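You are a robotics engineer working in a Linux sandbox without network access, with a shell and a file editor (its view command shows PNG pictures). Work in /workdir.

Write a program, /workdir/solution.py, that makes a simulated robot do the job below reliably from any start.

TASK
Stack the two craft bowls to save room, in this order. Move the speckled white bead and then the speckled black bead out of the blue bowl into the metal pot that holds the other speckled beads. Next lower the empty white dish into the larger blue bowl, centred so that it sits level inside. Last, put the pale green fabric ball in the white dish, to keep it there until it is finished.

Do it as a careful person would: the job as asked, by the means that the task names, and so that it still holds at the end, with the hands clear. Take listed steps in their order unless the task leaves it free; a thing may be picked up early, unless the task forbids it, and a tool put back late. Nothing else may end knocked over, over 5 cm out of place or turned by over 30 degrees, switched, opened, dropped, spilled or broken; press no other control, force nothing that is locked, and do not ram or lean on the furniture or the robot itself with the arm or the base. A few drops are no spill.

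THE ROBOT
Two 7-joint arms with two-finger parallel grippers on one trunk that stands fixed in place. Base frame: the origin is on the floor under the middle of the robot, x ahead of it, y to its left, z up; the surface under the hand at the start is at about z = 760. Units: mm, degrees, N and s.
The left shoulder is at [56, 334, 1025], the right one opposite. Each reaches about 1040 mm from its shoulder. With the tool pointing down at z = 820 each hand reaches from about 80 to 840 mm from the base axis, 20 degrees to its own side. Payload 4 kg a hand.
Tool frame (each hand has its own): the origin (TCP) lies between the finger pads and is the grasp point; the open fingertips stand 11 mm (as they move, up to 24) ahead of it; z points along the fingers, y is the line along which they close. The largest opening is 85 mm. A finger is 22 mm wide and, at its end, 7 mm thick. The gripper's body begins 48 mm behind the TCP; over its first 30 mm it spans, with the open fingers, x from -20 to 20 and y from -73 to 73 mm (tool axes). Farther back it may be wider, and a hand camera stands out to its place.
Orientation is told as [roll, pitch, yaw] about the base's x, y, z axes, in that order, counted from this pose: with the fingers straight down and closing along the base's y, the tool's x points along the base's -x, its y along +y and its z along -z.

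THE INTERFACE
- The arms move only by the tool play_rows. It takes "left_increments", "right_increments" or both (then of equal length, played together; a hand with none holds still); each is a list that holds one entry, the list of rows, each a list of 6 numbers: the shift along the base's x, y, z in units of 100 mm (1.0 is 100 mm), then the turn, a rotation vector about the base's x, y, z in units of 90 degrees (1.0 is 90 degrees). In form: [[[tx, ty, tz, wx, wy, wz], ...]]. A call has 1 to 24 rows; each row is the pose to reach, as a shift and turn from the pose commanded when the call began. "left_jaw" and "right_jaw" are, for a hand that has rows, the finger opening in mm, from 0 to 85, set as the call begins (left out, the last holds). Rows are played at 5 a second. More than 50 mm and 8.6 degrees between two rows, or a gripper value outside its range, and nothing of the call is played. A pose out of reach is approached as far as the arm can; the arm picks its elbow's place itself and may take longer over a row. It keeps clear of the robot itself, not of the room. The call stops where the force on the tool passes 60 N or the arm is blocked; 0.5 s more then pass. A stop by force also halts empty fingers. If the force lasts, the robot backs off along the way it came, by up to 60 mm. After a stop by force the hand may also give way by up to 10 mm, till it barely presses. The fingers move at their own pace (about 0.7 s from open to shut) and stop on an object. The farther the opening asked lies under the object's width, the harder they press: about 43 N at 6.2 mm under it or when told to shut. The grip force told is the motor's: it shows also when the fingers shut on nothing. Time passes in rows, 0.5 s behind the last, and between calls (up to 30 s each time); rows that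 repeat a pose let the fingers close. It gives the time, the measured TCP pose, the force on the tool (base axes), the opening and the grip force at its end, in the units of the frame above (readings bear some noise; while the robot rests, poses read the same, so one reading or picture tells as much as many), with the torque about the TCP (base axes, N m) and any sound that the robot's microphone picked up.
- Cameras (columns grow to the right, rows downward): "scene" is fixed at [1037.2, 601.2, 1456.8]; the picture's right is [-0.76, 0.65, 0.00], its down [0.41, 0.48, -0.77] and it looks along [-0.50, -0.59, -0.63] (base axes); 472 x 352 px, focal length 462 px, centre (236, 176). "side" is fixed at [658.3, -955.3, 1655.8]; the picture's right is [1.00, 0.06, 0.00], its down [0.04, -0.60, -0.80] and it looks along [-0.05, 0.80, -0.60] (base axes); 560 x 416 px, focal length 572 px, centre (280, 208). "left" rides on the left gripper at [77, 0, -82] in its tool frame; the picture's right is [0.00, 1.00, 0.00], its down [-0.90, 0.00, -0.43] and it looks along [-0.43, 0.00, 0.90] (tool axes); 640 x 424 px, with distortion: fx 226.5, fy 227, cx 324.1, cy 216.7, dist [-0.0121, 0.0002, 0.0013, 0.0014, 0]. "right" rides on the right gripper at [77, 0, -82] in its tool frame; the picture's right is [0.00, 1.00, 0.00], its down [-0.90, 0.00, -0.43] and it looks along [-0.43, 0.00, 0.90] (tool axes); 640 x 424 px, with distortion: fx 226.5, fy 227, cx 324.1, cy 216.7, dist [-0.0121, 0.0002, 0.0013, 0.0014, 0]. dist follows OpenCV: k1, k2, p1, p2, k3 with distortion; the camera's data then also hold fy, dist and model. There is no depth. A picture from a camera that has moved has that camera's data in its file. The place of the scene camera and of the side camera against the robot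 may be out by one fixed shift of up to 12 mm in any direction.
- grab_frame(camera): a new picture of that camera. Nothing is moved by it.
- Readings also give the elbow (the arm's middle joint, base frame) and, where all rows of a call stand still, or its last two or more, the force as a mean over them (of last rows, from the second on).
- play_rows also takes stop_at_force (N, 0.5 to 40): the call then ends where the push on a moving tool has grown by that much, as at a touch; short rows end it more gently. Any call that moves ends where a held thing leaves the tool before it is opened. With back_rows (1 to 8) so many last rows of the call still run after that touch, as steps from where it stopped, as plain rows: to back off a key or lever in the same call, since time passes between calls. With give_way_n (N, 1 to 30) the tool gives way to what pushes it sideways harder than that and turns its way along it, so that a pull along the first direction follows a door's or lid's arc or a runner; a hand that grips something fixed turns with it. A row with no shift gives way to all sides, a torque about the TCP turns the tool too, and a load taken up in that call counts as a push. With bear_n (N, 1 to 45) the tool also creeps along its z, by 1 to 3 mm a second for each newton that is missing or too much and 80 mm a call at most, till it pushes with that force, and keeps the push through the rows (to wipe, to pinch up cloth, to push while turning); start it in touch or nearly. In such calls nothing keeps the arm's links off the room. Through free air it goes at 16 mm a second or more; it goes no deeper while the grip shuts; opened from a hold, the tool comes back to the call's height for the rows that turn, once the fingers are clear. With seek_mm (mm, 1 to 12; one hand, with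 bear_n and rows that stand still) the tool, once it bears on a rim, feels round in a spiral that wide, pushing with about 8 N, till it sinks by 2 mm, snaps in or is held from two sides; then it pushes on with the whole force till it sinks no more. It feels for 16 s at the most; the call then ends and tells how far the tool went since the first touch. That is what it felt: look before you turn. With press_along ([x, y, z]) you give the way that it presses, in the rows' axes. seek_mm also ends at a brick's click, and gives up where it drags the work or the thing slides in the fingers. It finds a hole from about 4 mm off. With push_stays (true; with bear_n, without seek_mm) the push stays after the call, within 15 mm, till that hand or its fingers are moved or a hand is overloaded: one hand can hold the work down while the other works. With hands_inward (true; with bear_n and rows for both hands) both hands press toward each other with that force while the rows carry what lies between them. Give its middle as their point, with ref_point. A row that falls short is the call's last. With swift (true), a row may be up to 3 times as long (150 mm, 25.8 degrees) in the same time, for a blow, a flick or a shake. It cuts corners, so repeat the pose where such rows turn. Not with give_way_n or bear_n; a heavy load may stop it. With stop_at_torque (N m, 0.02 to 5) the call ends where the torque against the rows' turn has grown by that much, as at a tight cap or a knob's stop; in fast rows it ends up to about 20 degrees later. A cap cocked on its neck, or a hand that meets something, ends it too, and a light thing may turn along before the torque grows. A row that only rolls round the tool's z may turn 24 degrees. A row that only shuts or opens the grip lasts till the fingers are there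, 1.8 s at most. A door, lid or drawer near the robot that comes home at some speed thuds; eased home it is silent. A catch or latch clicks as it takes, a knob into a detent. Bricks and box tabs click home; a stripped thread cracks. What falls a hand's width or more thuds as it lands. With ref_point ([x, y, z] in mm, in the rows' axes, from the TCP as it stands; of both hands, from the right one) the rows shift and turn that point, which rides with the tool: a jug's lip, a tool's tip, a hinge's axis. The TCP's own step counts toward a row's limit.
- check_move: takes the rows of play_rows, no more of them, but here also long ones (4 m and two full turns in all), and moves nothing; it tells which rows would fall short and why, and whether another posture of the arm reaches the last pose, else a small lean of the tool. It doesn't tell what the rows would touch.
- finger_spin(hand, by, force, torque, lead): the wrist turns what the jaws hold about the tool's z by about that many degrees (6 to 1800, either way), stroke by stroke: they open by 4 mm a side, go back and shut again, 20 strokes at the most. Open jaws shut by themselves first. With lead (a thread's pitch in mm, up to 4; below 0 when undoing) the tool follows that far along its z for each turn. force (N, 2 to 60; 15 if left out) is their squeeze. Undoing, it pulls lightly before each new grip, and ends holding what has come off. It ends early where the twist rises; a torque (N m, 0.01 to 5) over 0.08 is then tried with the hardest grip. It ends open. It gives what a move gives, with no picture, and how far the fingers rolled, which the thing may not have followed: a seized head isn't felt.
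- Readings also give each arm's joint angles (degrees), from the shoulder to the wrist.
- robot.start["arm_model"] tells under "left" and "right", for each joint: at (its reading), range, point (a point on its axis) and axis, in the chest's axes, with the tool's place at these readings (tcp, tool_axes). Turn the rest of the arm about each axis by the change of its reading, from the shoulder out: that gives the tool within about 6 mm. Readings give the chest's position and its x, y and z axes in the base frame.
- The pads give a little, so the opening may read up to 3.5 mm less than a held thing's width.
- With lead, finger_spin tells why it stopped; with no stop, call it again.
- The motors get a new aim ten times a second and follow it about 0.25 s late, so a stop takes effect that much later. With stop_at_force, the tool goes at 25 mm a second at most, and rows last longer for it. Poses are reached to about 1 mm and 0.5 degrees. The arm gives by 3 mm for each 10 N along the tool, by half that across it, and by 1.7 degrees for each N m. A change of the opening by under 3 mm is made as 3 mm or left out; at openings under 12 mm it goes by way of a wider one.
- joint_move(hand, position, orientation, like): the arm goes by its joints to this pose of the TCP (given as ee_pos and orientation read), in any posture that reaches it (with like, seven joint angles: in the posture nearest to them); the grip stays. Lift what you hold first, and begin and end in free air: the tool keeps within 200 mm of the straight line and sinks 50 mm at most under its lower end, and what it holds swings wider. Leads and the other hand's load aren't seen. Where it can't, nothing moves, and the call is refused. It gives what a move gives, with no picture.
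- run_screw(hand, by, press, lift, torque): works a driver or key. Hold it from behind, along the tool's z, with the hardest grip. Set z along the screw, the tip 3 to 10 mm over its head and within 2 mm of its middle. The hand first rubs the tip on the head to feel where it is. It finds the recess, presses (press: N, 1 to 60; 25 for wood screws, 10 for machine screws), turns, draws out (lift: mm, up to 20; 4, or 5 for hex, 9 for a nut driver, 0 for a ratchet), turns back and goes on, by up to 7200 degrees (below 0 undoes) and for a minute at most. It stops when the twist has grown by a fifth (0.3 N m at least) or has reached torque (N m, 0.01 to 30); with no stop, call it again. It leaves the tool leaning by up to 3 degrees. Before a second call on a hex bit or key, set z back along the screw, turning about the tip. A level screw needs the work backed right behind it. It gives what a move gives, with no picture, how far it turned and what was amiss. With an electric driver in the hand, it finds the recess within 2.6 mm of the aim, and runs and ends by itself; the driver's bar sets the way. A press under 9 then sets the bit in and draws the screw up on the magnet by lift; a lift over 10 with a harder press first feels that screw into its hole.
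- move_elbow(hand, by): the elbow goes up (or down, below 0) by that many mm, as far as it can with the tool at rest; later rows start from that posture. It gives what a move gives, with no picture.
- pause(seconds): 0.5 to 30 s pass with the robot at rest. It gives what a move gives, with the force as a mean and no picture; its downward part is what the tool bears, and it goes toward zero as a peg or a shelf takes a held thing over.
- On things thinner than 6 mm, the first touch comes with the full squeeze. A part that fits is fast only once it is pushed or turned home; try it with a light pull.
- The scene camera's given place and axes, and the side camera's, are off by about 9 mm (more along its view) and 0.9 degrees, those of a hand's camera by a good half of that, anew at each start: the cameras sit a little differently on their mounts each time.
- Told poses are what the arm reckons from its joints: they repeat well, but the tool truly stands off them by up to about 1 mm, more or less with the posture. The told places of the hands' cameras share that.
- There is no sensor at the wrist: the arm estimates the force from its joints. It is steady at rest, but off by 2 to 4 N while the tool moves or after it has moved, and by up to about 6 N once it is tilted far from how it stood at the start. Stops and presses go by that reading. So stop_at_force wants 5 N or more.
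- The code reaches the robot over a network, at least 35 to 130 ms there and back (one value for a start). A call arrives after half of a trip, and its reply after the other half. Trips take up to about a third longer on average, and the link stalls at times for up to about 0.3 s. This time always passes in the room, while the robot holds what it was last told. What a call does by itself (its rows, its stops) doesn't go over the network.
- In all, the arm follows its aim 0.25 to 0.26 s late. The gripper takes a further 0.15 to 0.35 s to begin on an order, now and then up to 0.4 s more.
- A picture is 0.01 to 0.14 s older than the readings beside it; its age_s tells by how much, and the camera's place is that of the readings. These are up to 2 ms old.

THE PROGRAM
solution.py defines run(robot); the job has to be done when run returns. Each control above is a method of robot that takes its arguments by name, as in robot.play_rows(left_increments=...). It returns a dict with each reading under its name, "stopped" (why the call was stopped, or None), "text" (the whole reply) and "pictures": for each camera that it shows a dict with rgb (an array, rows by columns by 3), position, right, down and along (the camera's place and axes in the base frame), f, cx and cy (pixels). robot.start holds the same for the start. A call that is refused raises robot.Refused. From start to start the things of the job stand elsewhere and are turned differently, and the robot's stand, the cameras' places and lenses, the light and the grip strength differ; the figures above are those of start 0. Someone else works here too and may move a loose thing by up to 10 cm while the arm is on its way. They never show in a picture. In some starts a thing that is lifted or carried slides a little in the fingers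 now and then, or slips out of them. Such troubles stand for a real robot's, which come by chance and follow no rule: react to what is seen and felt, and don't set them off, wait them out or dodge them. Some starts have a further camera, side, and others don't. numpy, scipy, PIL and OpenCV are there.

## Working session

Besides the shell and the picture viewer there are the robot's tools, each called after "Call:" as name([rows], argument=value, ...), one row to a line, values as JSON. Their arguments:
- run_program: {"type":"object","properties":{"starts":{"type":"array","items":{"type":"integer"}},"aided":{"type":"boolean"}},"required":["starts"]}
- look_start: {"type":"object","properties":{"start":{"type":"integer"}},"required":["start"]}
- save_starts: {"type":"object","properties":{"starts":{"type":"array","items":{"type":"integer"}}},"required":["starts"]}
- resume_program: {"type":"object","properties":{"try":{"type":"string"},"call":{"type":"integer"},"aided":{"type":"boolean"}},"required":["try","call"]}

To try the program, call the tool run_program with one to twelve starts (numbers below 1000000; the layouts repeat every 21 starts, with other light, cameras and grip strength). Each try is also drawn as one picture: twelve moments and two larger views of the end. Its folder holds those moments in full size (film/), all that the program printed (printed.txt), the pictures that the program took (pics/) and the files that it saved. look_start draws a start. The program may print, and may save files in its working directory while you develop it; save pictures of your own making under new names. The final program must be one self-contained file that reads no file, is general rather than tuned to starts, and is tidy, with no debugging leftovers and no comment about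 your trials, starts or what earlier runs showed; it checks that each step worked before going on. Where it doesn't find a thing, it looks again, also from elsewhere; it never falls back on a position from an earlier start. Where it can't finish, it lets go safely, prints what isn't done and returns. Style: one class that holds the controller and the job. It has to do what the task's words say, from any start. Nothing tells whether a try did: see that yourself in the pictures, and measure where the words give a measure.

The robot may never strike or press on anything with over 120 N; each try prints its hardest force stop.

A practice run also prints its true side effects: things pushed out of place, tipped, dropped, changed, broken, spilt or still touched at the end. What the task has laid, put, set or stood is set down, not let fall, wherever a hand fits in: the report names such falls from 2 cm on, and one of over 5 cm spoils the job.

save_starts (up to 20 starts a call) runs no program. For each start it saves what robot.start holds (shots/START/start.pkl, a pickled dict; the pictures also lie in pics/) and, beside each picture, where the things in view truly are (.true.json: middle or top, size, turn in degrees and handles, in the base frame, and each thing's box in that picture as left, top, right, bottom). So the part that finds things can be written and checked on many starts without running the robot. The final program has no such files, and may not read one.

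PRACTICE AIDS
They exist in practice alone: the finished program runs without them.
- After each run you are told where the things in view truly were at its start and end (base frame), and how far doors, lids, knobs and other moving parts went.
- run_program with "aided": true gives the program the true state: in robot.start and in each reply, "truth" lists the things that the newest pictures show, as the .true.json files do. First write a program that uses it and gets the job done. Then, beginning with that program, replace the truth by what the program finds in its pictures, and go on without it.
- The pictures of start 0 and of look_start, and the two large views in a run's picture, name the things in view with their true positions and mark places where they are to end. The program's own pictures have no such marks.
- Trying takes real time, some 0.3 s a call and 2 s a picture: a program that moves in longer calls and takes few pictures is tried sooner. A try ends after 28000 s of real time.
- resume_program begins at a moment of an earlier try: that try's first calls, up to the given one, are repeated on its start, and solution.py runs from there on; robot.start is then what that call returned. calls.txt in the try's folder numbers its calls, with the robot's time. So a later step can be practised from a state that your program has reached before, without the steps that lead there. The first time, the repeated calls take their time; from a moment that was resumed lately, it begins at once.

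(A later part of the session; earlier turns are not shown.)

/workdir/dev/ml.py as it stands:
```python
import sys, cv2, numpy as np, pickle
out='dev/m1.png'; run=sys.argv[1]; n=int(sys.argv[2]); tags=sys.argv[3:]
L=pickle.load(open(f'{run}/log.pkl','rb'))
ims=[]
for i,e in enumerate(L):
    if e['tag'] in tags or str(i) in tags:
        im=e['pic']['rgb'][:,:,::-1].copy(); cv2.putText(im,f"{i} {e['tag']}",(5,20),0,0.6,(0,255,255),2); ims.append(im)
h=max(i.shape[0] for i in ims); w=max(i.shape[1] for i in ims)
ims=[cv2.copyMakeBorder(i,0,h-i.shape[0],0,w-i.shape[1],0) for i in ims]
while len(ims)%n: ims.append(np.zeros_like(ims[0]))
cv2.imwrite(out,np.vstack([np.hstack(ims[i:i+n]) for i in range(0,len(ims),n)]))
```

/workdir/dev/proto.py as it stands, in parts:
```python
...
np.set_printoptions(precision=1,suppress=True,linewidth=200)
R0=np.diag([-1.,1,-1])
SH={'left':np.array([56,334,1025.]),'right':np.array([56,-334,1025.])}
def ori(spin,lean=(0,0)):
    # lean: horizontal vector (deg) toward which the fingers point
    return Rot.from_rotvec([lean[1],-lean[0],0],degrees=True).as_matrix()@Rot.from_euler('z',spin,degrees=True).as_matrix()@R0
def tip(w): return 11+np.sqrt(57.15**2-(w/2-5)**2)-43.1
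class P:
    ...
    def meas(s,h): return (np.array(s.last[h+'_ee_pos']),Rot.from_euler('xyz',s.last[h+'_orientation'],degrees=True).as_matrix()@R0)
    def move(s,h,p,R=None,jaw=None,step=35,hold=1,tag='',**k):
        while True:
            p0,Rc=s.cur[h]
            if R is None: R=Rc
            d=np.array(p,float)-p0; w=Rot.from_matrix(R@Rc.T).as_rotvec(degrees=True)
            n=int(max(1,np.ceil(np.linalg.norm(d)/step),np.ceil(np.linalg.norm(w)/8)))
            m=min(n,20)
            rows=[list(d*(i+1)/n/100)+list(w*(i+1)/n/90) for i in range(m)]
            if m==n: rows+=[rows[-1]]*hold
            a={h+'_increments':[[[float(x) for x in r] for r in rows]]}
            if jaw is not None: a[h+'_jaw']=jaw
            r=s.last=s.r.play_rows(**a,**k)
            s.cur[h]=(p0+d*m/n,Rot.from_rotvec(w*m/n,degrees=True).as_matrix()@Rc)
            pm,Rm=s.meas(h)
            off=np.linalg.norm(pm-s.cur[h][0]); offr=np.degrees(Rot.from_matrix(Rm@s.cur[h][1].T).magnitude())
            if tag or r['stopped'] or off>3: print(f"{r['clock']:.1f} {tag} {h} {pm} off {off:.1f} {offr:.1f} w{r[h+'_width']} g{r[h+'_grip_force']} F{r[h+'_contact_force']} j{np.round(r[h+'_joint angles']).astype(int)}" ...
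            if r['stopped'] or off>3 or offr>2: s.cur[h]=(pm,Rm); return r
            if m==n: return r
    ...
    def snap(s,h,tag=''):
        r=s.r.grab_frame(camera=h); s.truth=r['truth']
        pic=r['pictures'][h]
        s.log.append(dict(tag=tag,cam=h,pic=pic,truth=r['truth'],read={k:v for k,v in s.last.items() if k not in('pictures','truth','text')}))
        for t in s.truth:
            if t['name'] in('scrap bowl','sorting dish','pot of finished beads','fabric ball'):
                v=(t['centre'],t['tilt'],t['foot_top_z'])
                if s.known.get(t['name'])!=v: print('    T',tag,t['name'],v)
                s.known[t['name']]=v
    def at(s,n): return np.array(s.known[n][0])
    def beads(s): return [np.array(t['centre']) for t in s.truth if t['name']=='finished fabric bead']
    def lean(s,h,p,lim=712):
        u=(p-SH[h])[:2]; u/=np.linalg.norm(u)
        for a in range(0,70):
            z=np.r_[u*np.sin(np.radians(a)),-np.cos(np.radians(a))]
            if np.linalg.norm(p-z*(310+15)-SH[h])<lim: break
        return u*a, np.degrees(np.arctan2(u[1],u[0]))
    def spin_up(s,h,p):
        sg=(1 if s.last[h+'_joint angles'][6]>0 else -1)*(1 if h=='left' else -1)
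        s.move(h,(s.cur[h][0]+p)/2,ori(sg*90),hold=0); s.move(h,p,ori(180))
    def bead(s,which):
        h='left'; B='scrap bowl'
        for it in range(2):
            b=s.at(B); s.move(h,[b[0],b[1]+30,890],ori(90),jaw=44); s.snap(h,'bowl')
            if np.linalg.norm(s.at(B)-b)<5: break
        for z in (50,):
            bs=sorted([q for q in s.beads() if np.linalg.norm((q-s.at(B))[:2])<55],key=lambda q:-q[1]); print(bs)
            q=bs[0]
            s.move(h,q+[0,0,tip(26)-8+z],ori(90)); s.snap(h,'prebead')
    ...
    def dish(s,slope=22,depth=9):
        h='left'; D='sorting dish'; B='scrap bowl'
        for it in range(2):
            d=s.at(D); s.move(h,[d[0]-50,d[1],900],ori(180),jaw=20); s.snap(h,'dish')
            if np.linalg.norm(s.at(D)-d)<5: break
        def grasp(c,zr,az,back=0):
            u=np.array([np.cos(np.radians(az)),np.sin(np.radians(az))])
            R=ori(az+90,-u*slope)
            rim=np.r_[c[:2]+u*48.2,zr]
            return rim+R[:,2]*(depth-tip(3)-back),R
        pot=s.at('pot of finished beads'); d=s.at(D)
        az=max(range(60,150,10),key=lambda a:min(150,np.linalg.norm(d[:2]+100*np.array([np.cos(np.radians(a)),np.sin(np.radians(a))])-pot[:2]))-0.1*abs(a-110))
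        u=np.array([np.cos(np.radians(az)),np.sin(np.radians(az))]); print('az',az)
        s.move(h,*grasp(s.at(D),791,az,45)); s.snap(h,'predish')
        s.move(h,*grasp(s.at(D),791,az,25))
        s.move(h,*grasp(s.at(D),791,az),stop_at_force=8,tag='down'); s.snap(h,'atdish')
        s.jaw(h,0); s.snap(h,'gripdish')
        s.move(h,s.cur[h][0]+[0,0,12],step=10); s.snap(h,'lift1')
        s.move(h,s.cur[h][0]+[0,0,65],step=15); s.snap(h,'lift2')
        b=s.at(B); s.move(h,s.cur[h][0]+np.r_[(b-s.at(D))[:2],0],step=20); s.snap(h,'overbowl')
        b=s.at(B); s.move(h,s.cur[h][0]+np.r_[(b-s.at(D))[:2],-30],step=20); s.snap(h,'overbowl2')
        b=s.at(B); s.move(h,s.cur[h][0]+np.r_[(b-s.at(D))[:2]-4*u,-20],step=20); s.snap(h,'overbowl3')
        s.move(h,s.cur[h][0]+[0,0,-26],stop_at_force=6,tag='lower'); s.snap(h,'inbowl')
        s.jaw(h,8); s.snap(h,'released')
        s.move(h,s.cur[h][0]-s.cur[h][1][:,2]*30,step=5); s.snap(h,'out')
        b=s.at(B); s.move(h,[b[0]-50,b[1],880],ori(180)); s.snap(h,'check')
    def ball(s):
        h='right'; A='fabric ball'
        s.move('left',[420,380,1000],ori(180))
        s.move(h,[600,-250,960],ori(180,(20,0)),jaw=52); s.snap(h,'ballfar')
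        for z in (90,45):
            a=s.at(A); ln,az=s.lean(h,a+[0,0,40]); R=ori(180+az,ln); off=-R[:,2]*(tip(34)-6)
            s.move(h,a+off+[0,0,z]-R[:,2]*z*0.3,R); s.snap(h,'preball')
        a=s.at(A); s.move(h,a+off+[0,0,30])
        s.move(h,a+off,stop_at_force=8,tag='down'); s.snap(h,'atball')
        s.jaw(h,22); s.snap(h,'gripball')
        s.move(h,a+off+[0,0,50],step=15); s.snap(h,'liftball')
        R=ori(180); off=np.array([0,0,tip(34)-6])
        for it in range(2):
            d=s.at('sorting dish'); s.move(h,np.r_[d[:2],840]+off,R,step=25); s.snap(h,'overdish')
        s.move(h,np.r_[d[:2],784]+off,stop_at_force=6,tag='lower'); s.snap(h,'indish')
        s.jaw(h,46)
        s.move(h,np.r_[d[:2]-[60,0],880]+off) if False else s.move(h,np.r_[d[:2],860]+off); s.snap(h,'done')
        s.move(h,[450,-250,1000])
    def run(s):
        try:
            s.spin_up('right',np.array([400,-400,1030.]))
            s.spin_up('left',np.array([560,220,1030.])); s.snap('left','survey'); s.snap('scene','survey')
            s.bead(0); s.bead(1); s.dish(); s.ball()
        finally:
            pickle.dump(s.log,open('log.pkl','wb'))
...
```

```bash
cd /workdir; python3 - <<'E'
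s=open('dev/proto.py').read()
s=s.replace("R0=np.diag","import builtins\n_f=open('dbg.txt','w')\ndef print(*a): builtins.print(*a,file=_f,flush=True)\nR0=np.diag",1)
s=s.replace("""            s.spin_up('right',np.array([400,-400,1030.]))
            s.spin_up('left',np.array([560,220,1030.])); s.snap('left','survey'); s.snap('scene','survey')
""","""            for h,y in (('right',-330),('left',330)):
                s.last=s.r.joint_move(hand=h,position=[400,y,1080],orientation=[0,0,180],like=[0,10,0,85,0,85,0]); s.cur[h]=s.meas(h)
            s.camto('left',[560,200,1130],180,(25,0),jaw=85); s.snap('left','survey')
            s.camto('left',[760,230,1100],180,(30,0)); s.snap('left','survey')
            s.calib('left')
""")
s=s.replace("    def bead(s,which):","""    def camto(s,h,c,spin,ln,**k):
        R=ori(spin,ln); s.move(h,np.array(c)-R@[77,0,-82],R,hold=2,**k)
    def calib(s,h):
        sg=1 if h=='left' else -1
        for z,sp,ln,d in ((1060,180,25,0),(965,180,32,-10),(965,240,0,10),(1040,160,0,0),(965,90,0,10)):
            b=s.at('scrap bowl'); sp=180+sg*(sp-180); u=np.array([-np.cos(np.radians(sp)),-np.sin(np.radians(sp))])
            s.camto(h,[b[0]+d*u[0],b[1]+d*u[1],z],sp,u*ln); s.snap(h,'calib')
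    def bead(s,which):""")
s=s.replace("s.move('left',[420,380,1000],ori(180))","s.move('left',[420,380,1000],ori(180)); s.move(h,s.cur[h][0],jaw=85); s.calib(h)")
s=s.replace("s.move(h,[600,-250,960],ori(180,(20,0)),jaw=52); s.snap(h,'ballfar')","s.camto(h,[800,-200,1060],180,(30,0)); s.snap(h,'ballfar'); s.camto(h,[800,-130,1060],180,(30,0)); s.snap(h,'ballfar')")
s=s.replace("ln,az=s.lean(h,a+[0,0,40]); R=ori(180+az,ln); off=-R[:,2]*(tip(34)-6)\n            s.move(h,a+off+[0,0,z]-R[:,2]*z*0.3,R)","ln,az=s.lean(h,a+[0,0,40],turn=30); R=ori(180+az,ln); off=-R[:,2]*(tip(34)-5)\n            s.move(h,a+off+[0,0,z]-R[:,2]*z*0.3,R,jaw=52)")
s=s.replace("def lean(s,h,p,lim=712):\n        u=(p-SH[h])[:2]; u/=np.linalg.norm(u)","def lean(s,h,p,lim=712,turn=0):\n        u=(p-SH[h])[:2]; t=np.arctan2(u[1],u[0])+np.radians(turn); u=np.array([np.cos(t),np.sin(t)])")
s=s.replace("R=ori(180); off=np.array([0,0,tip(34)-6])","R=ori(180); off=np.array([0,0,tip(34)-5])")
s=s.replace("np.r_[d[:2],784]+off","np.r_[d[:2],790]+off")
s=s.replace("s.move(h,s.cur[h][0]+[0,0,-26],stop_at_force=6,tag='lower')","s.move(h,s.cur[h][0]+[0,0,-12],step=3,stop_at_force=6,tag='lower')")
s=s.replace("s.move(h,[450,-250,1000])","s.move(h,[450,-250,1000]); s.snap('scene','end')")
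s=s.replace("if s.known.get(t['name'])!=v: print('    T',tag,t['name'],v)","if s.known.get(t['name'])!=v: print('    T',tag,t['name'],v)\n                o=s.known.get(t['name'])\n                if o and tag not in('lift1','lift2','overbowl','overbowl2','overbowl3','inbowl','out','released','liftball','overdish','indish') and np.linalg.norm(np.subtract(o[0],v[0]))>10: builtins.print('MOVED',tag,t['name'],o,v)")
s=s.replace("            if r['stopped'] or off>3 or offr>2:","            if r['stopped'] and 'as much as was asked' not in r['stopped']: builtins.print(tag,r['stopped'])\n            if r['stopped'] or off>3 or offr>2:")
open('dev/proto.py','w').write(s)
E
cp dev/proto.py solution.py
```

```text
(no output)
```

Call:
run_program(starts=[3,4,6,7,8,9,10,12,13,18], aided=true)

```text
start 3: the program ran to its end; ended at 157 s after 118 calls; force stops 0; side effects: none; picture: runs/007_start3/film.png
truly, at the start (base frame, mm): finished fabric bead middle [570.0, 18.0, 780.0], turned -90.0 degrees; pot of finished beads middle [840.0, 260.0, 790.0], turned -170.0 degrees; finished fabric bead middle [570.0, -18.0, 780.0], turned -90.0 degrees; sorting dish middle [500.0, 156.0, 776.0], turned -141.0 degrees; scrap bowl middle [570.0, 0.0, 782.0], turned -90.0 degrees; fabric ball middle [855.0, -220.0, 781.0], turned -90.0 degrees
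truly, at the end (base frame, mm): finished fabric bead middle [834.0, 277.0, 793.0], turned -2.0 degrees; pot of finished beads middle [840.0, 260.0, 790.0], turned -170.0 degrees; finished fabric bead middle [848.0, 245.0, 795.0], turned -19.0 degrees; sorting dish middle [493.0, 166.0, 776.0], turned -139.0 degrees; scrap bowl middle [570.0, 0.0, 782.0], turned -90.0 degrees; fabric ball middle [492.0, 165.0, 783.0], turned -131.0 degrees; bail of the pot of finished beads middle [790.0, 251.0, 822.0], turned to -0.0 degrees (shut 0.0, open 165.0); stray fabric scrap middle [834.0, -259.0, 766.0], its own corners [[828.0, -245.0, 766.0], [827.0, -267.0, 766.0], [839.0, -268.0, 766.0], [840.0, -257.0, 766.0]], 100% lying open
truly, parts that move: bail of the pot of finished beads turns from 0 (shut) to 165 (open) degrees: -0 at the start, -0 to -0 on the way, -0 at the end; craft scale tare button slides from 0 (shut) to 2 (open) mm: -0 at the start, -0 to -0 on the way, -0 at the end
 stopped in row 5 (left hand): the held thing left the tool; the commanded pose is now the measured one

start 4: the program ran to its end; ended at 155 s after 117 calls; force stops 0; side effects: none; picture: runs/007_start4/film.png
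truly, at the start (base frame, mm): finished fabric bead middle [570.0, -32.0, 780.0], turned -90.0 degrees; pot of finished beads middle [718.0, 348.0, 790.0], turned 167.0 degrees; finished fabric bead middle [570.0, -68.0, 780.0], turned -90.0 degrees; sorting dish middle [740.0, 151.0, 776.0], turned 2.0 degrees; scrap bowl middle [570.0, -50.0, 782.0], turned -90.0 degrees; fabric ball middle [855.0, -270.0, 781.0], turned -90.0 degrees; bail of the pot of finished beads middle [669.0, 360.0, 822.0], turned to -0.0 degrees (shut 0.0, open 165.0); finished fabric bead middle [690.0, 345.0, 777.0], turned 67.0 degrees
truly, at the end (base frame, mm): finished fabric bead middle [717.0, 368.0, 791.0], turned -17.0 degrees; pot of finished beads middle [718.0, 348.0, 790.0], turned 167.0 degrees; finished fabric bead middle [720.0, 331.0, 795.0], turned 4.0 degrees; sorting dish middle [567.0, -46.0, 783.0], turned 2.0 degrees; scrap bowl middle [566.0, -47.0, 782.0], turned -92.0 degrees; fabric ball middle [568.0, -52.0, 790.0], turned -130.0 degrees; bail of the pot of finished beads middle [669.0, 360.0, 822.0], turned to -0.0 degrees (shut 0.0, open 165.0); finished fabric bead middle [690.0, 345.0, 777.0], turned 67.0 degrees; finished fabric bead middle [698.0, 377.0, 777.0], turned 70.0 degrees; finished fabric bead middle [707.0, 321.0, 777.0], turned 67.0 degrees; finished fabric bead middle [718.0, 348.0, 777.0], turned 67.0 degrees; finished fabric bead middle [734.0, 378.0, 776.0], turned 66.0 degrees; finished fabric bead middle [735.0, 325.0, 777.0], turned 67.0 degrees; finished fabric bead middle [747.0, 351.0, 777.0], turned 67.0 degrees
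truly, parts that move: bail of the pot of finished beads turns from 0 (shut) to 165 (open) degrees: -0 at the start, -0 to -0 on the way, -0 at the end; craft scale tare button slides from 0 (shut) to 2 (open) mm: -0 at the start, -0 to -0 on the way, -0 at the end

start 6: the program ran to its end; ended at 153 s after 117 calls; force stops 0; side effects: none; picture: runs/007_start6/film.png
truly, at the start (base frame, mm): finished fabric bead middle [570.0, 68.0, 780.0], turned -90.0 degrees; pot of finished beads middle [710.0, 390.0, 790.0], turned 95.0 degrees; finished fabric bead middle [570.0, 32.0, 780.0], turned -90.0 degrees; sorting dish middle [562.0, 409.0, 776.0], turned 91.0 degrees; scrap bowl middle [570.0, 50.0, 782.0], turned -90.0 degrees; fabric ball middle [855.0, -170.0, 781.0], turned -90.0 degrees; bail of the pot of finished beads middle [705.0, 440.0, 822.0], turned to -0.0 degrees (shut 0.0, open 165.0); finished fabric bead middle [682.0, 392.0, 777.0], turned -5.0 degrees; finished fabric bead middle [694.0, 366.0, 777.0], turned -5.0 degrees; finished fabric bead middle [710.0, 390.0, 777.0], turned -5.0 degrees; finished fabric bead middle [698.0, 416.0, 777.0], turned -5.0 degrees; finished fabric bead middle [722.0, 364.0, 777.0], turned -5.0 degrees; finished fabric bead middle [726.0, 413.0, 777.0], turned -5.0 degrees; finished fabric bead middle [739.0, 387.0, 777.0], turned -5.0 degrees
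truly, at the end (base frame, mm): finished fabric bead middle [724.0, 380.0, 796.0], turned -1.0 degrees; pot of finished beads middle [710.0, 390.0, 790.0], turned 95.0 degrees; finished fabric bead middle [697.0, 400.0, 796.0], turned 7.0 degrees; sorting dish middle [571.0, 52.0, 783.0], turned 94.0 degrees; scrap bowl middle [571.0, 53.0, 782.0], turned -88.0 degrees; fabric ball middle [571.0, 44.0, 790.0], turned -131.0 degrees; bail of the pot of finished beads middle [705.0, 440.0, 822.0], turned to -0.0 degrees (shut 0.0, open 165.0); finished fabric bead middle [682.0, 392.0, 777.0], turned -5.0 degrees; finished fabric bead middle [694.0, 366.0, 777.0], turned -5.0 degrees; finished fabric bead middle [698.0, 416.0, 777.0], turned -5.0 degrees; finished fabric bead middle [710.0, 390.0, 777.0], turned -5.0 degrees; finished fabric bead middle [722.0, 364.0, 777.0], turned -5.0 degrees; finished fabric bead middle [726.0, 413.0, 777.0], turned -5.0 degrees; finished fabric bead middle [739.0, 387.0, 777.0], turned -5.0 degrees
truly, parts that move: bail of the pot of finished beads turns from 0 (shut) to 165 (open) degrees: -0 at the start, -0 to -0 on the way, -0 at the end; craft scale tare button slides from 0 (shut) to 2 (open) mm: -0 at the start, -0 to -0 on the way, -0 at the end

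start 7: the program ran to its end; ended at 158 s after 117 calls; force stops 0; side effects: none; picture: runs/007_start7/film.png
truly, at the start (base frame, mm): finished fabric bead middle [520.0, -32.0, 780.0], turned -90.0 degrees; pot of finished beads middle [780.0, 172.0, 790.0], turned -88.0 degrees; finished fabric bead middle [520.0, -68.0, 780.0], turned -90.0 degrees; sorting dish middle [526.0, 326.0, 776.0], turned -147.0 degrees; scrap bowl middle [520.0, -50.0, 782.0], turned -90.0 degrees; fabric ball middle [805.0, -269.0, 781.0], turned -90.0 degrees
truly, at the end (base frame, mm): finished fabric bead middle [795.0, 178.0, 795.0], turned -9.0 degrees; pot of finished beads middle [780.0, 172.0, 790.0], turned -88.0 degrees; finished fabric bead middle [764.0, 165.0, 795.0], turned -22.0 degrees; sorting dish middle [522.0, -47.0, 783.0], turned -148.0 degrees; scrap bowl middle [520.0, -47.0, 782.0], turned -89.0 degrees; fabric ball middle [520.0, -47.0, 789.0], turned -122.0 degrees; stray fabric scrap middle [784.0, -309.0, 766.0], its own corners [[778.0, -295.0, 766.0], [777.0, -317.0, 766.0], [789.0, -318.0, 766.0], [790.0, -307.0, 766.0]], 100% lying open; leather thimble middle [816.0, -325.0, 772.0], turned -82.0 degrees
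truly, parts that move: bail of the pot of finished beads turns from 0 (shut) to 165 (open) degrees: -0 at the start, -0 to -0 on the way, -0 at the end; craft scale tare button slides from 0 (shut) to 2 (open) mm: -0 at the start, -0 to -0 on the way, -0 at the end

start 8: the program ran to its end; ended at 149 s after 117 calls; force stops 0; side effects: none; picture: runs/007_start8/film.png
truly, at the start (base frame, mm): finished fabric bead middle [520.0, 68.0, 780.0], turned -90.0 degrees; pot of finished beads middle [678.0, 422.0, 790.0], turned 23.0 degrees; finished fabric bead middle [520.0, 32.0, 780.0], turned -90.0 degrees; sorting dish middle [471.0, 286.0, 776.0], turned -58.0 degrees; scrap bowl middle [520.0, 50.0, 782.0], turned -90.0 degrees; fabric ball middle [805.0, -170.0, 781.0], turned -90.0 degrees; finished fabric bead middle [657.0, 402.0, 777.0], turned -77.0 degrees; finished fabric bead middle [651.0, 430.0, 777.0], turned -77.0 degrees; finished fabric bead middle [684.0, 394.0, 777.0], turned -77.0 degrees; finished fabric bead middle [678.0, 422.0, 777.0], turned -77.0 degrees; bail of the pot of finished beads middle [725.0, 442.0, 822.0], turned to -0.0 degrees (shut 0.0, open 165.0); finished fabric bead middle [672.0, 450.0, 777.0], turned -77.0 degrees; finished fabric bead middle [705.0, 413.0, 777.0], turned -77.0 degrees; finished fabric bead middle [699.0, 441.0, 777.0], turned -77.0 degrees
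truly, at the end (base frame, mm): finished fabric bead middle [662.0, 418.0, 796.0], turned 1.0 degrees; pot of finished beads middle [678.0, 422.0, 790.0], turned 23.0 degrees; finished fabric bead middle [695.0, 426.0, 795.0], turned 3.0 degrees; sorting dish middle [518.0, 52.0, 783.0], turned -55.0 degrees; scrap bowl middle [520.0, 53.0, 782.0], turned -88.0 degrees; fabric ball middle [512.0, 57.0, 790.0], turned -134.0 degrees; finished fabric bead middle [651.0, 430.0, 777.0], turned -77.0 degrees; finished fabric bead middle [657.0, 402.0, 777.0], turned -77.0 degrees; finished fabric bead middle [672.0, 450.0, 777.0], turned -77.0 degrees; finished fabric bead middle [678.0, 422.0, 777.0], turned -77.0 degrees; finished fabric bead middle [684.0, 394.0, 777.0], turned -77.0 degrees; bail of the pot of finished beads middle [725.0, 442.0, 822.0], turned to -0.0 degrees (shut 0.0, open 165.0); finished fabric bead middle [705.0, 413.0, 777.0], turned -77.0 degrees; stray fabric scrap middle [784.0, -209.0, 766.0], its own corners [[778.0, -195.0, 766.0], [777.0, -217.0, 766.0], [789.0, -218.0, 766.0], [790.0, -207.0, 766.0]], 100% lying open; leather thimble middle [816.0, -225.0, 772.0], turned -82.0 degrees
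truly, parts that move: bail of the pot of finished beads turns from 0 (shut) to 165 (open) degrees: -0 at the start, -0 to -0 on the way, -0 at the end; craft scale tare button slides from 0 (shut) to 2 (open) mm: -0 at the start, -0 to -0 on the way, -0 at the end

start 9: the program ran to its end; ended at 157 s after 117 calls; force stops 0; side effects: none; picture: runs/007_start9/film.png
truly, at the start (base frame, mm): finished fabric bead middle [570.0, 18.0, 780.0], turned -90.0 degrees; pot of finished beads middle [646.0, 343.0, 790.0], turned -9.0 degrees; finished fabric bead middle [570.0, -18.0, 780.0], turned -90.0 degrees; sorting dish middle [611.0, 164.0, 776.0], turned 153.0 degrees; scrap bowl middle [570.0, 0.0, 782.0], turned -90.0 degrees; fabric ball middle [855.0, -220.0, 781.0], turned -90.0 degrees; finished fabric bead middle [618.0, 337.0, 777.0], turned -109.0 degrees; bail of the pot of finished beads middle [696.0, 335.0, 822.0], turned to -0.0 degrees (shut 0.0, open 165.0); finished fabric bead middle [637.0, 316.0, 777.0], turned -109.0 degrees; finished fabric bead middle [627.0, 364.0, 777.0], turned -109.0 degrees; finished fabric bead middle [646.0, 343.0, 777.0], turned -109.0 degrees; finished fabric bead middle [665.0, 321.0, 777.0], turned -109.0 degrees; finished fabric bead middle [655.0, 370.0, 777.0], turned -109.0 degrees; finished fabric bead middle [674.0, 348.0, 777.0], turned -109.0 degrees
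truly, at the end (base frame, mm): finished fabric bead middle [630.0, 348.0, 795.0], turned -2.0 degrees; pot of finished beads middle [646.0, 343.0, 790.0], turned -9.0 degrees; finished fabric bead middle [662.0, 337.0, 795.0], turned -10.0 degrees; sorting dish middle [568.0, 2.0, 783.0], turned 153.0 degrees; scrap bowl middle [567.0, 3.0, 782.0], turned -90.0 degrees; fabric ball middle [563.0, 1.0, 789.0], turned -128.0 degrees; finished fabric bead middle [618.0, 337.0, 777.0], turned -108.0 degrees; finished fabric bead middle [627.0, 364.0, 777.0], turned -109.0 degrees; finished fabric bead middle [637.0, 316.0, 777.0], turned -109.0 degrees; finished fabric bead middle [646.0, 343.0, 777.0], turned -109.0 degrees; finished fabric bead middle [655.0, 370.0, 777.0], turned -109.0 degrees; bail of the pot of finished beads middle [696.0, 335.0, 822.0], turned to -0.0 degrees (shut 0.0, open 165.0); finished fabric bead middle [664.0, 321.0, 777.0], turned -109.0 degrees; finished fabric bead middle [674.0, 348.0, 777.0], turned -109.0 degrees; stray fabric scrap middle [834.0, -259.0, 766.0], its own corners [[828.0, -245.0, 766.0], [827.0, -267.0, 766.0], [839.0, -268.0, 766.0], [840.0, -257.0, 766.0]], 100% lying open
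truly, parts that move: bail of the pot of finished beads turns from 0 (shut) to 165 (open) degrees: -0 at the start, -0 to -0 on the way, -0 at the end; craft scale tare button slides from 0 (shut) to 2 (open) mm: -0 at the start, -0 to -0 on the way, -0 at the end

start 10: the program ran to its end; ended at 159 s after 117 calls; force stops 0; side effects: none; picture: runs/007_start10/film.png
truly, at the start (base frame, mm): finished fabric bead middle [570.0, 18.0, 780.0], turned -90.0 degrees; pot of finished beads middle [928.0, 255.0, 790.0], turned -71.0 degrees; finished fabric bead middle [570.0, -18.0, 780.0], turned -90.0 degrees; sorting dish middle [493.0, 204.0, 776.0], turned 19.0 degrees; scrap bowl middle [570.0, 0.0, 782.0], turned -90.0 degrees; fabric ball middle [855.0, -220.0, 781.0], turned -90.0 degrees
truly, at the end (base frame, mm): finished fabric bead middle [914.0, 242.0, 794.0], turned -19.0 degrees; pot of finished beads middle [928.0, 254.0, 790.0], turned -71.0 degrees; finished fabric bead middle [939.0, 268.0, 794.0], turned -6.0 degrees; sorting dish middle [567.0, 4.0, 783.0], turned 18.0 degrees; scrap bowl middle [569.0, 5.0, 782.0], turned -89.0 degrees; fabric ball middle [567.0, -3.0, 790.0], turned -129.0 degrees; stray fabric scrap middle [834.0, -259.0, 766.0], its own corners [[828.0, -245.0, 766.0], [827.0, -267.0, 766.0], [839.0, -268.0, 766.0], [840.0, -257.0, 766.0]], 100% lying open
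truly, parts that move: bail of the pot of finished beads turns from 0 (shut) to 165 (open) degrees: -0 at the start, -0 to -0 on the way, -0 at the end; craft scale tare button slides from 0 (shut) to 2 (open) mm: -0 at the start, -0 to -0 on the way, -0 at the end

start 12: the program ran to its end; ended at 150 s after 117 calls; force stops 0; side effects: none; picture: runs/007_start12/film.png
truly, at the start (base frame, mm): finished fabric bead middle [570.0, 18.0, 780.0], turned -90.0 degrees; pot of finished beads middle [641.0, 419.0, 790.0], turned 29.0 degrees; finished fabric bead middle [570.0, -18.0, 780.0], turned -90.0 degrees; sorting dish middle [468.0, 346.0, 776.0], turned 32.0 degrees; scrap bowl middle [570.0, 0.0, 782.0], turned -90.0 degrees; fabric ball middle [855.0, -220.0, 781.0], turned -90.0 degrees; finished fabric bead middle [622.0, 397.0, 777.0], turned -71.0 degrees; finished fabric bead middle [613.0, 424.0, 777.0], turned -71.0 degrees; finished fabric bead middle [650.0, 392.0, 777.0], turned -71.0 degrees; finished fabric bead middle [641.0, 419.0, 777.0], turned -71.0 degrees; bail of the pot of finished beads middle [685.0, 443.0, 822.0], turned to -0.0 degrees (shut 0.0, open 165.0); finished fabric bead middle [632.0, 446.0, 777.0], turned -71.0 degrees; finished fabric bead middle [669.0, 413.0, 777.0], turned -71.0 degrees; finished fabric bead middle [660.0, 440.0, 777.0], turned -71.0 degrees
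truly, at the end (base frame, mm): finished fabric bead middle [626.0, 413.0, 795.0], turned 9.0 degrees; pot of finished beads middle [641.0, 419.0, 790.0], turned 29.0 degrees; finished fabric bead middle [657.0, 424.0, 795.0], turned 6.0 degrees; sorting dish middle [570.0, 6.0, 783.0], turned 34.0 degrees; scrap bowl middle [570.0, 5.0, 782.0], turned -88.0 degrees; fabric ball middle [571.0, -1.0, 790.0], turned -129.0 degrees; finished fabric bead middle [613.0, 425.0, 777.0], turned -71.0 degrees; finished fabric bead middle [622.0, 397.0, 777.0], turned -71.0 degrees; finished fabric bead middle [632.0, 446.0, 777.0], turned -71.0 degrees; finished fabric bead middle [641.0, 419.0, 777.0], turned -71.0 degrees; finished fabric bead middle [650.0, 392.0, 777.0], turned -71.0 degrees; bail of the pot of finished beads middle [685.0, 443.0, 822.0], turned to -0.0 degrees (shut 0.0, open 165.0); finished fabric bead middle [660.0, 440.0, 777.0], turned -71.0 degrees; finished fabric bead middle [669.0, 413.0, 777.0], turned -71.0 degrees; stray fabric scrap middle [834.0, -259.0, 766.0], its own corners [[828.0, -245.0, 766.0], [827.0, -267.0, 766.0], [839.0, -268.0, 766.0], [840.0, -257.0, 766.0]], 100% lying open
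truly, parts that move: bail of the pot of finished beads turns from 0 (shut) to 165 (open) degrees: -0 at the start, -0 to -0 on the way, -0 at the end; craft scale tare button slides from 0 (shut) to 2 (open) mm: -0 at the start, -0 to -0 on the way, -0 at the end

start 13: the program ran to its end; ended at 159 s after 118 calls; force stops 0; side effects: none; picture: runs/007_start13/film.png
truly, at the start (base frame, mm): finished fabric bead middle [520.0, 18.0, 780.0], turned -90.0 degrees; pot of finished beads middle [546.0, 241.0, 790.0], turned -60.0 degrees; finished fabric bead middle [520.0, -18.0, 780.0], turned -90.0 degrees; sorting dish middle [567.0, 441.0, 776.0], turned -94.0 degrees; scrap bowl middle [520.0, 0.0, 782.0], turned -90.0 degrees; fabric ball middle [805.0, -219.0, 781.0], turned -90.0 degrees; bail of the pot of finished beads middle [571.0, 197.0, 822.0], turned to -0.0 degrees (shut 0.0, open 165.0); finished fabric bead middle [519.0, 231.0, 777.0], turned -160.0 degrees; finished fabric bead middle [524.0, 259.0, 777.0], turned -160.0 degrees; finished fabric bead middle [541.0, 213.0, 777.0], turned -160.0 degrees; finished fabric bead middle [546.0, 241.0, 777.0], turned -160.0 degrees; finished fabric bead middle [551.0, 269.0, 777.0], turned -160.0 degrees; finished fabric bead middle [568.0, 223.0, 777.0], turned -160.0 degrees; finished fabric bead middle [573.0, 251.0, 777.0], turned -160.0 degrees
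truly, at the end (base frame, mm): finished fabric bead middle [530.0, 243.0, 796.0], turned -18.0 degrees; pot of finished beads middle [546.0, 241.0, 790.0], turned -60.0 degrees; finished fabric bead middle [562.0, 237.0, 795.0], turned -14.0 degrees; sorting dish middle [521.0, 6.0, 783.0], turned -92.0 degrees; scrap bowl middle [521.0, 5.0, 782.0], turned -88.0 degrees; fabric ball middle [517.0, 0.0, 790.0], turned -136.0 degrees; finished fabric bead middle [524.0, 259.0, 777.0], turned -160.0 degrees; finished fabric bead middle [551.0, 269.0, 777.0], turned -160.0 degrees; finished fabric bead middle [519.0, 231.0, 777.0], turned -160.0 degrees; finished fabric bead middle [546.0, 241.0, 777.0], turned -160.0 degrees; bail of the pot of finished beads middle [571.0, 197.0, 822.0], turned to -0.0 degrees (shut 0.0, open 165.0); finished fabric bead middle [573.0, 251.0, 777.0], turned -160.0 degrees; finished fabric bead middle [541.0, 213.0, 777.0], turned -160.0 degrees; finished fabric bead middle [568.0, 222.0, 777.0], turned -160.0 degrees; stray fabric scrap middle [784.0, -259.0, 766.0], its own corners [[778.0, -245.0, 766.0], [777.0, -267.0, 766.0], [789.0, -268.0, 766.0], [790.0, -257.0, 766.0]], 100% lying open; leather thimble middle [816.0, -275.0, 772.0], turned -82.0 degrees
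truly, parts that move: bail of the pot of finished beads turns from 0 (shut) to 165 (open) degrees: -0 at the start, -0 to -0 on the way, -0 at the end; craft scale tare button slides from 0 (shut) to 2 (open) mm: -0 at the start, -0 to -0 on the way, -0 at the end

start 18: the program ran to its end; ended at 149 s after 117 calls; force stops 0; side effects: none; picture: runs/007_start18/film.png
truly, at the start (base frame, mm): finished fabric bead middle [570.0, -32.0, 780.0], turned -90.0 degrees; pot of finished beads middle [828.0, 242.0, 790.0], turned 116.0 degrees; finished fabric bead middle [570.0, -68.0, 780.0], turned -90.0 degrees; sorting dish middle [593.0, 169.0, 776.0], turned -71.0 degrees; scrap bowl middle [570.0, -50.0, 782.0], turned -90.0 degrees; fabric ball middle [855.0, -270.0, 781.0], turned -90.0 degrees
truly, at the end (base frame, mm): finished fabric bead middle [836.0, 226.0, 793.0], turned -10.0 degrees; pot of finished beads middle [828.0, 242.0, 790.0], turned 116.0 degrees; finished fabric bead middle [813.0, 245.0, 794.0], turned -19.0 degrees; sorting dish middle [572.0, -45.0, 783.0], turned -66.0 degrees; scrap bowl middle [571.0, -45.0, 782.0], turned -88.0 degrees; fabric ball middle [574.0, -52.0, 790.0], turned -130.0 degrees; bail of the pot of finished beads middle [806.0, 287.0, 822.0], turned to -0.0 degrees (shut 0.0, open 165.0)
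truly, parts that move: bail of the pot of finished beads turns from 0 (shut) to 165 (open) degrees: -0 at the start, -0 to -0 on the way, -0 at the end; craft scale tare button slides from 0 (shut) to 2 (open) mm: -0 at the start, -0 to -0 on the way, -0 at the end
```

```bash
cd /workdir; grep -v "^ \[" runs/007_start3/dbg.txt | sed -n '/^az/,/T out/p' | cut -c1-220 | head -30; grep -h "jaw left.*g[0-9]*\.[0-9] \|lift left\|carry" runs/007_start3/dbg.txt | cut -c1-100 | head -12; for s in 4 6 7 8 9 10 12 13 18; do echo $s $(grep -h "jaw " runs/007_start$s/dbg.txt | awk '{for(i=1;i<=NF;i++) if($i ~ /^w[0-9]/) print $i,$(i+1)}' | grep -v "g0\.") $(grep -h "T inbowl" runs/007_start$s/dbg.txt | cut -c13-); done; python3 dev/ml.py runs/007_start3 3 survey calib lift2 overbowl
```

```text
az 110
85.8 down left [480.5 207.2 805.5] off 1.1 0.3 w19.9 g0.0 F[0.1, 0.9, 1.8] j[-20  39 -31 118  -5  18 -19]  []
87.8 jaw left [480.5 207.1 805.8] off 1.0 0.3 w6.0 g21.8 F[-0.2, 0.2, 2.2] j[-20  39 -31 118  -5  18 -19]  []
    T gripdish sorting dish ([499.0, 157.0, 777.0], 3, [759.0, 796.0])
    T lift1 sorting dish ([499.0, 157.0, 789.0], 3, [771.0, 807.0])
90.5  left [481.1 207.3 874.2] off 8.6 0.2 w0.0 g17.8 F[-0.3, -0.8, -1.5] j[-22  30 -34 114  -7  30 -20] stopped in row 5 (left hand): the held thing left the tool; the commanded pose is now the measured one []
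    T lift2 sorting dish ([493.0, 166.0, 776.0], 0, [760.0, 791.0])
98.6  left [ 679.8 -224.9  832.2] off 77.7 0.5 w0.0 g17.5 F[-0.1, 0.4, -0.2] j[ 37  82  -9   2  -3  77 -57]  ['left hand out of reach, approached as far as the arm can: row 7 (row 7: joint 4 at its end (1 is at the shoul
100.3 lower left [ 679.8 -225.   820.2] off 0.1 0.0 w0.0 g17.6 F[1.6, 2.2, 0.6] j[ 37  80  -9   8  -3  73 -56]  []
102.3 jaw left [ 679.8 -224.8  820.3] off 0.1 0.0 w7.9 g0.1 F[1.2, 2.1, 0.1] j[ 37  80  -9   8  -3  73 -56]  []
136.4 down right [ 848.7 -224.5  798.3] off 0.8 0.1 w52.0 g0.1 F[0.3, -0.5, -0.5] j[ -6  74 -37  34  26  59  28]  []
138.9 jaw right [ 848.6 -224.5  798.7] off 0.9 0.1 w25.9 g10.2 F[0.3, -0.5, -0.4] j[ -6  74 -37  34  26  59  28]  []
    T gripball fabric ball ([855.0, -219.0, 781.0], 0, [766.0, 796.0])
    T liftball fabric ball ([855.0, -218.0, 830.0], 0, [815.0, 846.0])
    T overdish fabric ball ([492.0, 165.0, 838.0], 22, [815.0, 862.0])
    T overdish fabric ball ([492.0, 165.0, 839.0], 22, [815.0, 862.0])
150.6 lower right [492.7 165.9 809.1] off 0.5 0.2 w25.9 g9.8 F[1.0, 0.6, 1.8] j[ 41  62 -21  50  19  70 -58]  []
    T indish fabric ball ([493.0, 166.0, 789.0], 22, [766.0, 812.0])
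152.4 jaw right [492.8 165.9 809.2] off 0.5 0.2 w46.0 g0.1 F[1.0, 0.6, 1.8] j[ 41  62 -21  50  19  70 -58]  []
    T done fabric ball ([492.0, 165.0, 783.0], 33, [759.0, 806.0])
42.9 jaw left [569.8  17.9 796.6] off 0.3 0.1 w20.4 g10.8 F[0.2, -0.2, 2.4] j[ 15  58 -35  70  33  6
44.6 lift left [568.9  17.8 874.5] off 1.2 0.1 w20.4 g11.6 F[0.1, -0.3, 0.3] j[ 15  53 -37  65  30  
48.4 carry left [834.4 260.4 875.5] off 0.8 0.1 w20.4 g11.5 F[1.1, 0.8, -0.6] j[  0  64 -19  34  19 
54.0 jaw left [826.6 274.9 814.7] off 0.9 0.2 w36.0 g0.2 F[1.1, 0.5, 0.3] j[ -2  66 -20  43  21  56 
65.0 jaw left [569.8 -17.8 796.7] off 0.4 0.3 w19.9 g11.9 F[1.0, 0.9, 1.2] j[ 20  60 -34  64  33  65
66.7 lift left [569.2 -17.6 874.5] off 1.0 0.3 w19.9 g11.8 F[2.7, 0.3, 0.1] j[ 19  55 -37  59  31  7
70.7 carry left [834.  261.2 875.6] off 1.4 0.2 w19.9 g12.0 F[0.6, 1.0, -1.1] j[  0  65 -20  34  20 
76.4 jaw left [842.8 245.6 815.2] off 0.4 0.3 w36.0 g0.0 F[0.8, -0.1, 0.9] j[  1  69 -19  34  20  61
87.8 jaw left [480.5 207.1 805.8] off 1.0 0.3 w6.0 g21.8 F[-0.2, 0.2, 2.2] j[-20  39 -31 118  -5  18
102.3 jaw left [ 679.8 -224.8  820.3] off 0.1 0.0 w7.9 g0.1 F[1.2, 2.1, 0.1] j[ 37  80  -9   8  -3  
4 w20.7 g10.1 w20.7 g10.1 w5.7 g26.2 w26.7 g11.2 sorting dish ([574.0, -53.0, 791.0], 1, [774.0, 807.0]) scrap bowl ([569.0, -49.0, 783.0], 2, [758.0, 808.0])
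6 w19.9 g9.9 w19.9 g9.9 w6.0 g21.8 w25.9 g9.6 sorting dish ([572.0, 46.0, 791.0], 0, [774.0, 807.0]) scrap bowl ([570.0, 51.0, 783.0], 2, [758.0, 807.0])
7 w20.0 g12.7 w20.0 g12.9 w6.4 g42.6 w26.0 g11.5 sorting dish ([521.0, -54.0, 791.0], 1, [774.0, 808.0]) scrap bowl ([520.0, -49.0, 783.0], 3, [758.0, 808.0])
8 w20.0 g11.7 w20.3 g10.9 w4.5 g30.3 w25.9 g9.7 sorting dish ([521.0, 46.0, 791.0], 1, [775.0, 808.0]) scrap bowl ([520.0, 51.0, 783.0], 2, [759.0, 806.0])
9 w19.9 g11.6 w19.6 g11.2 w4.3 g39.1 w25.2 g12.7 sorting dish ([572.0, -2.0, 791.0], 1, [774.0, 807.0]) scrap bowl ([569.0, 1.0, 783.0], 3, [757.0, 809.0])
10 w20.9 g10.9 w20.9 g11.2 w4.8 g21.4 w26.5 g10.4 sorting dish ([571.0, -4.0, 790.0], 1, [773.0, 807.0]) scrap bowl ([570.0, 1.0, 783.0], 2, [758.0, 808.0])
12 w20.4 g9.2 w20.4 g9.3 w6.3 g25.0 w26.1 g10.3 sorting dish ([572.0, -4.0, 791.0], 2, [774.0, 809.0]) scrap bowl ([570.0, 1.0, 783.0], 3, [758.0, 809.0])
13 w19.9 g14.8 w19.9 g14.7 w6.5 g33.3 w24.7 g12.1 sorting dish ([522.0, -4.0, 792.0], 1, [775.0, 809.0]) scrap bowl ([520.0, 1.0, 783.0], 2, [758.0, 808.0])
18 w20.3 g11.8 w20.3 g12.2 w6.2 g23.4 w26.5 g12.3 sorting dish ([572.0, -55.0, 791.0], 1, [775.0, 808.0]) scrap bowl ([570.0, -49.0, 783.0], 2, [758.0, 808.0])
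```

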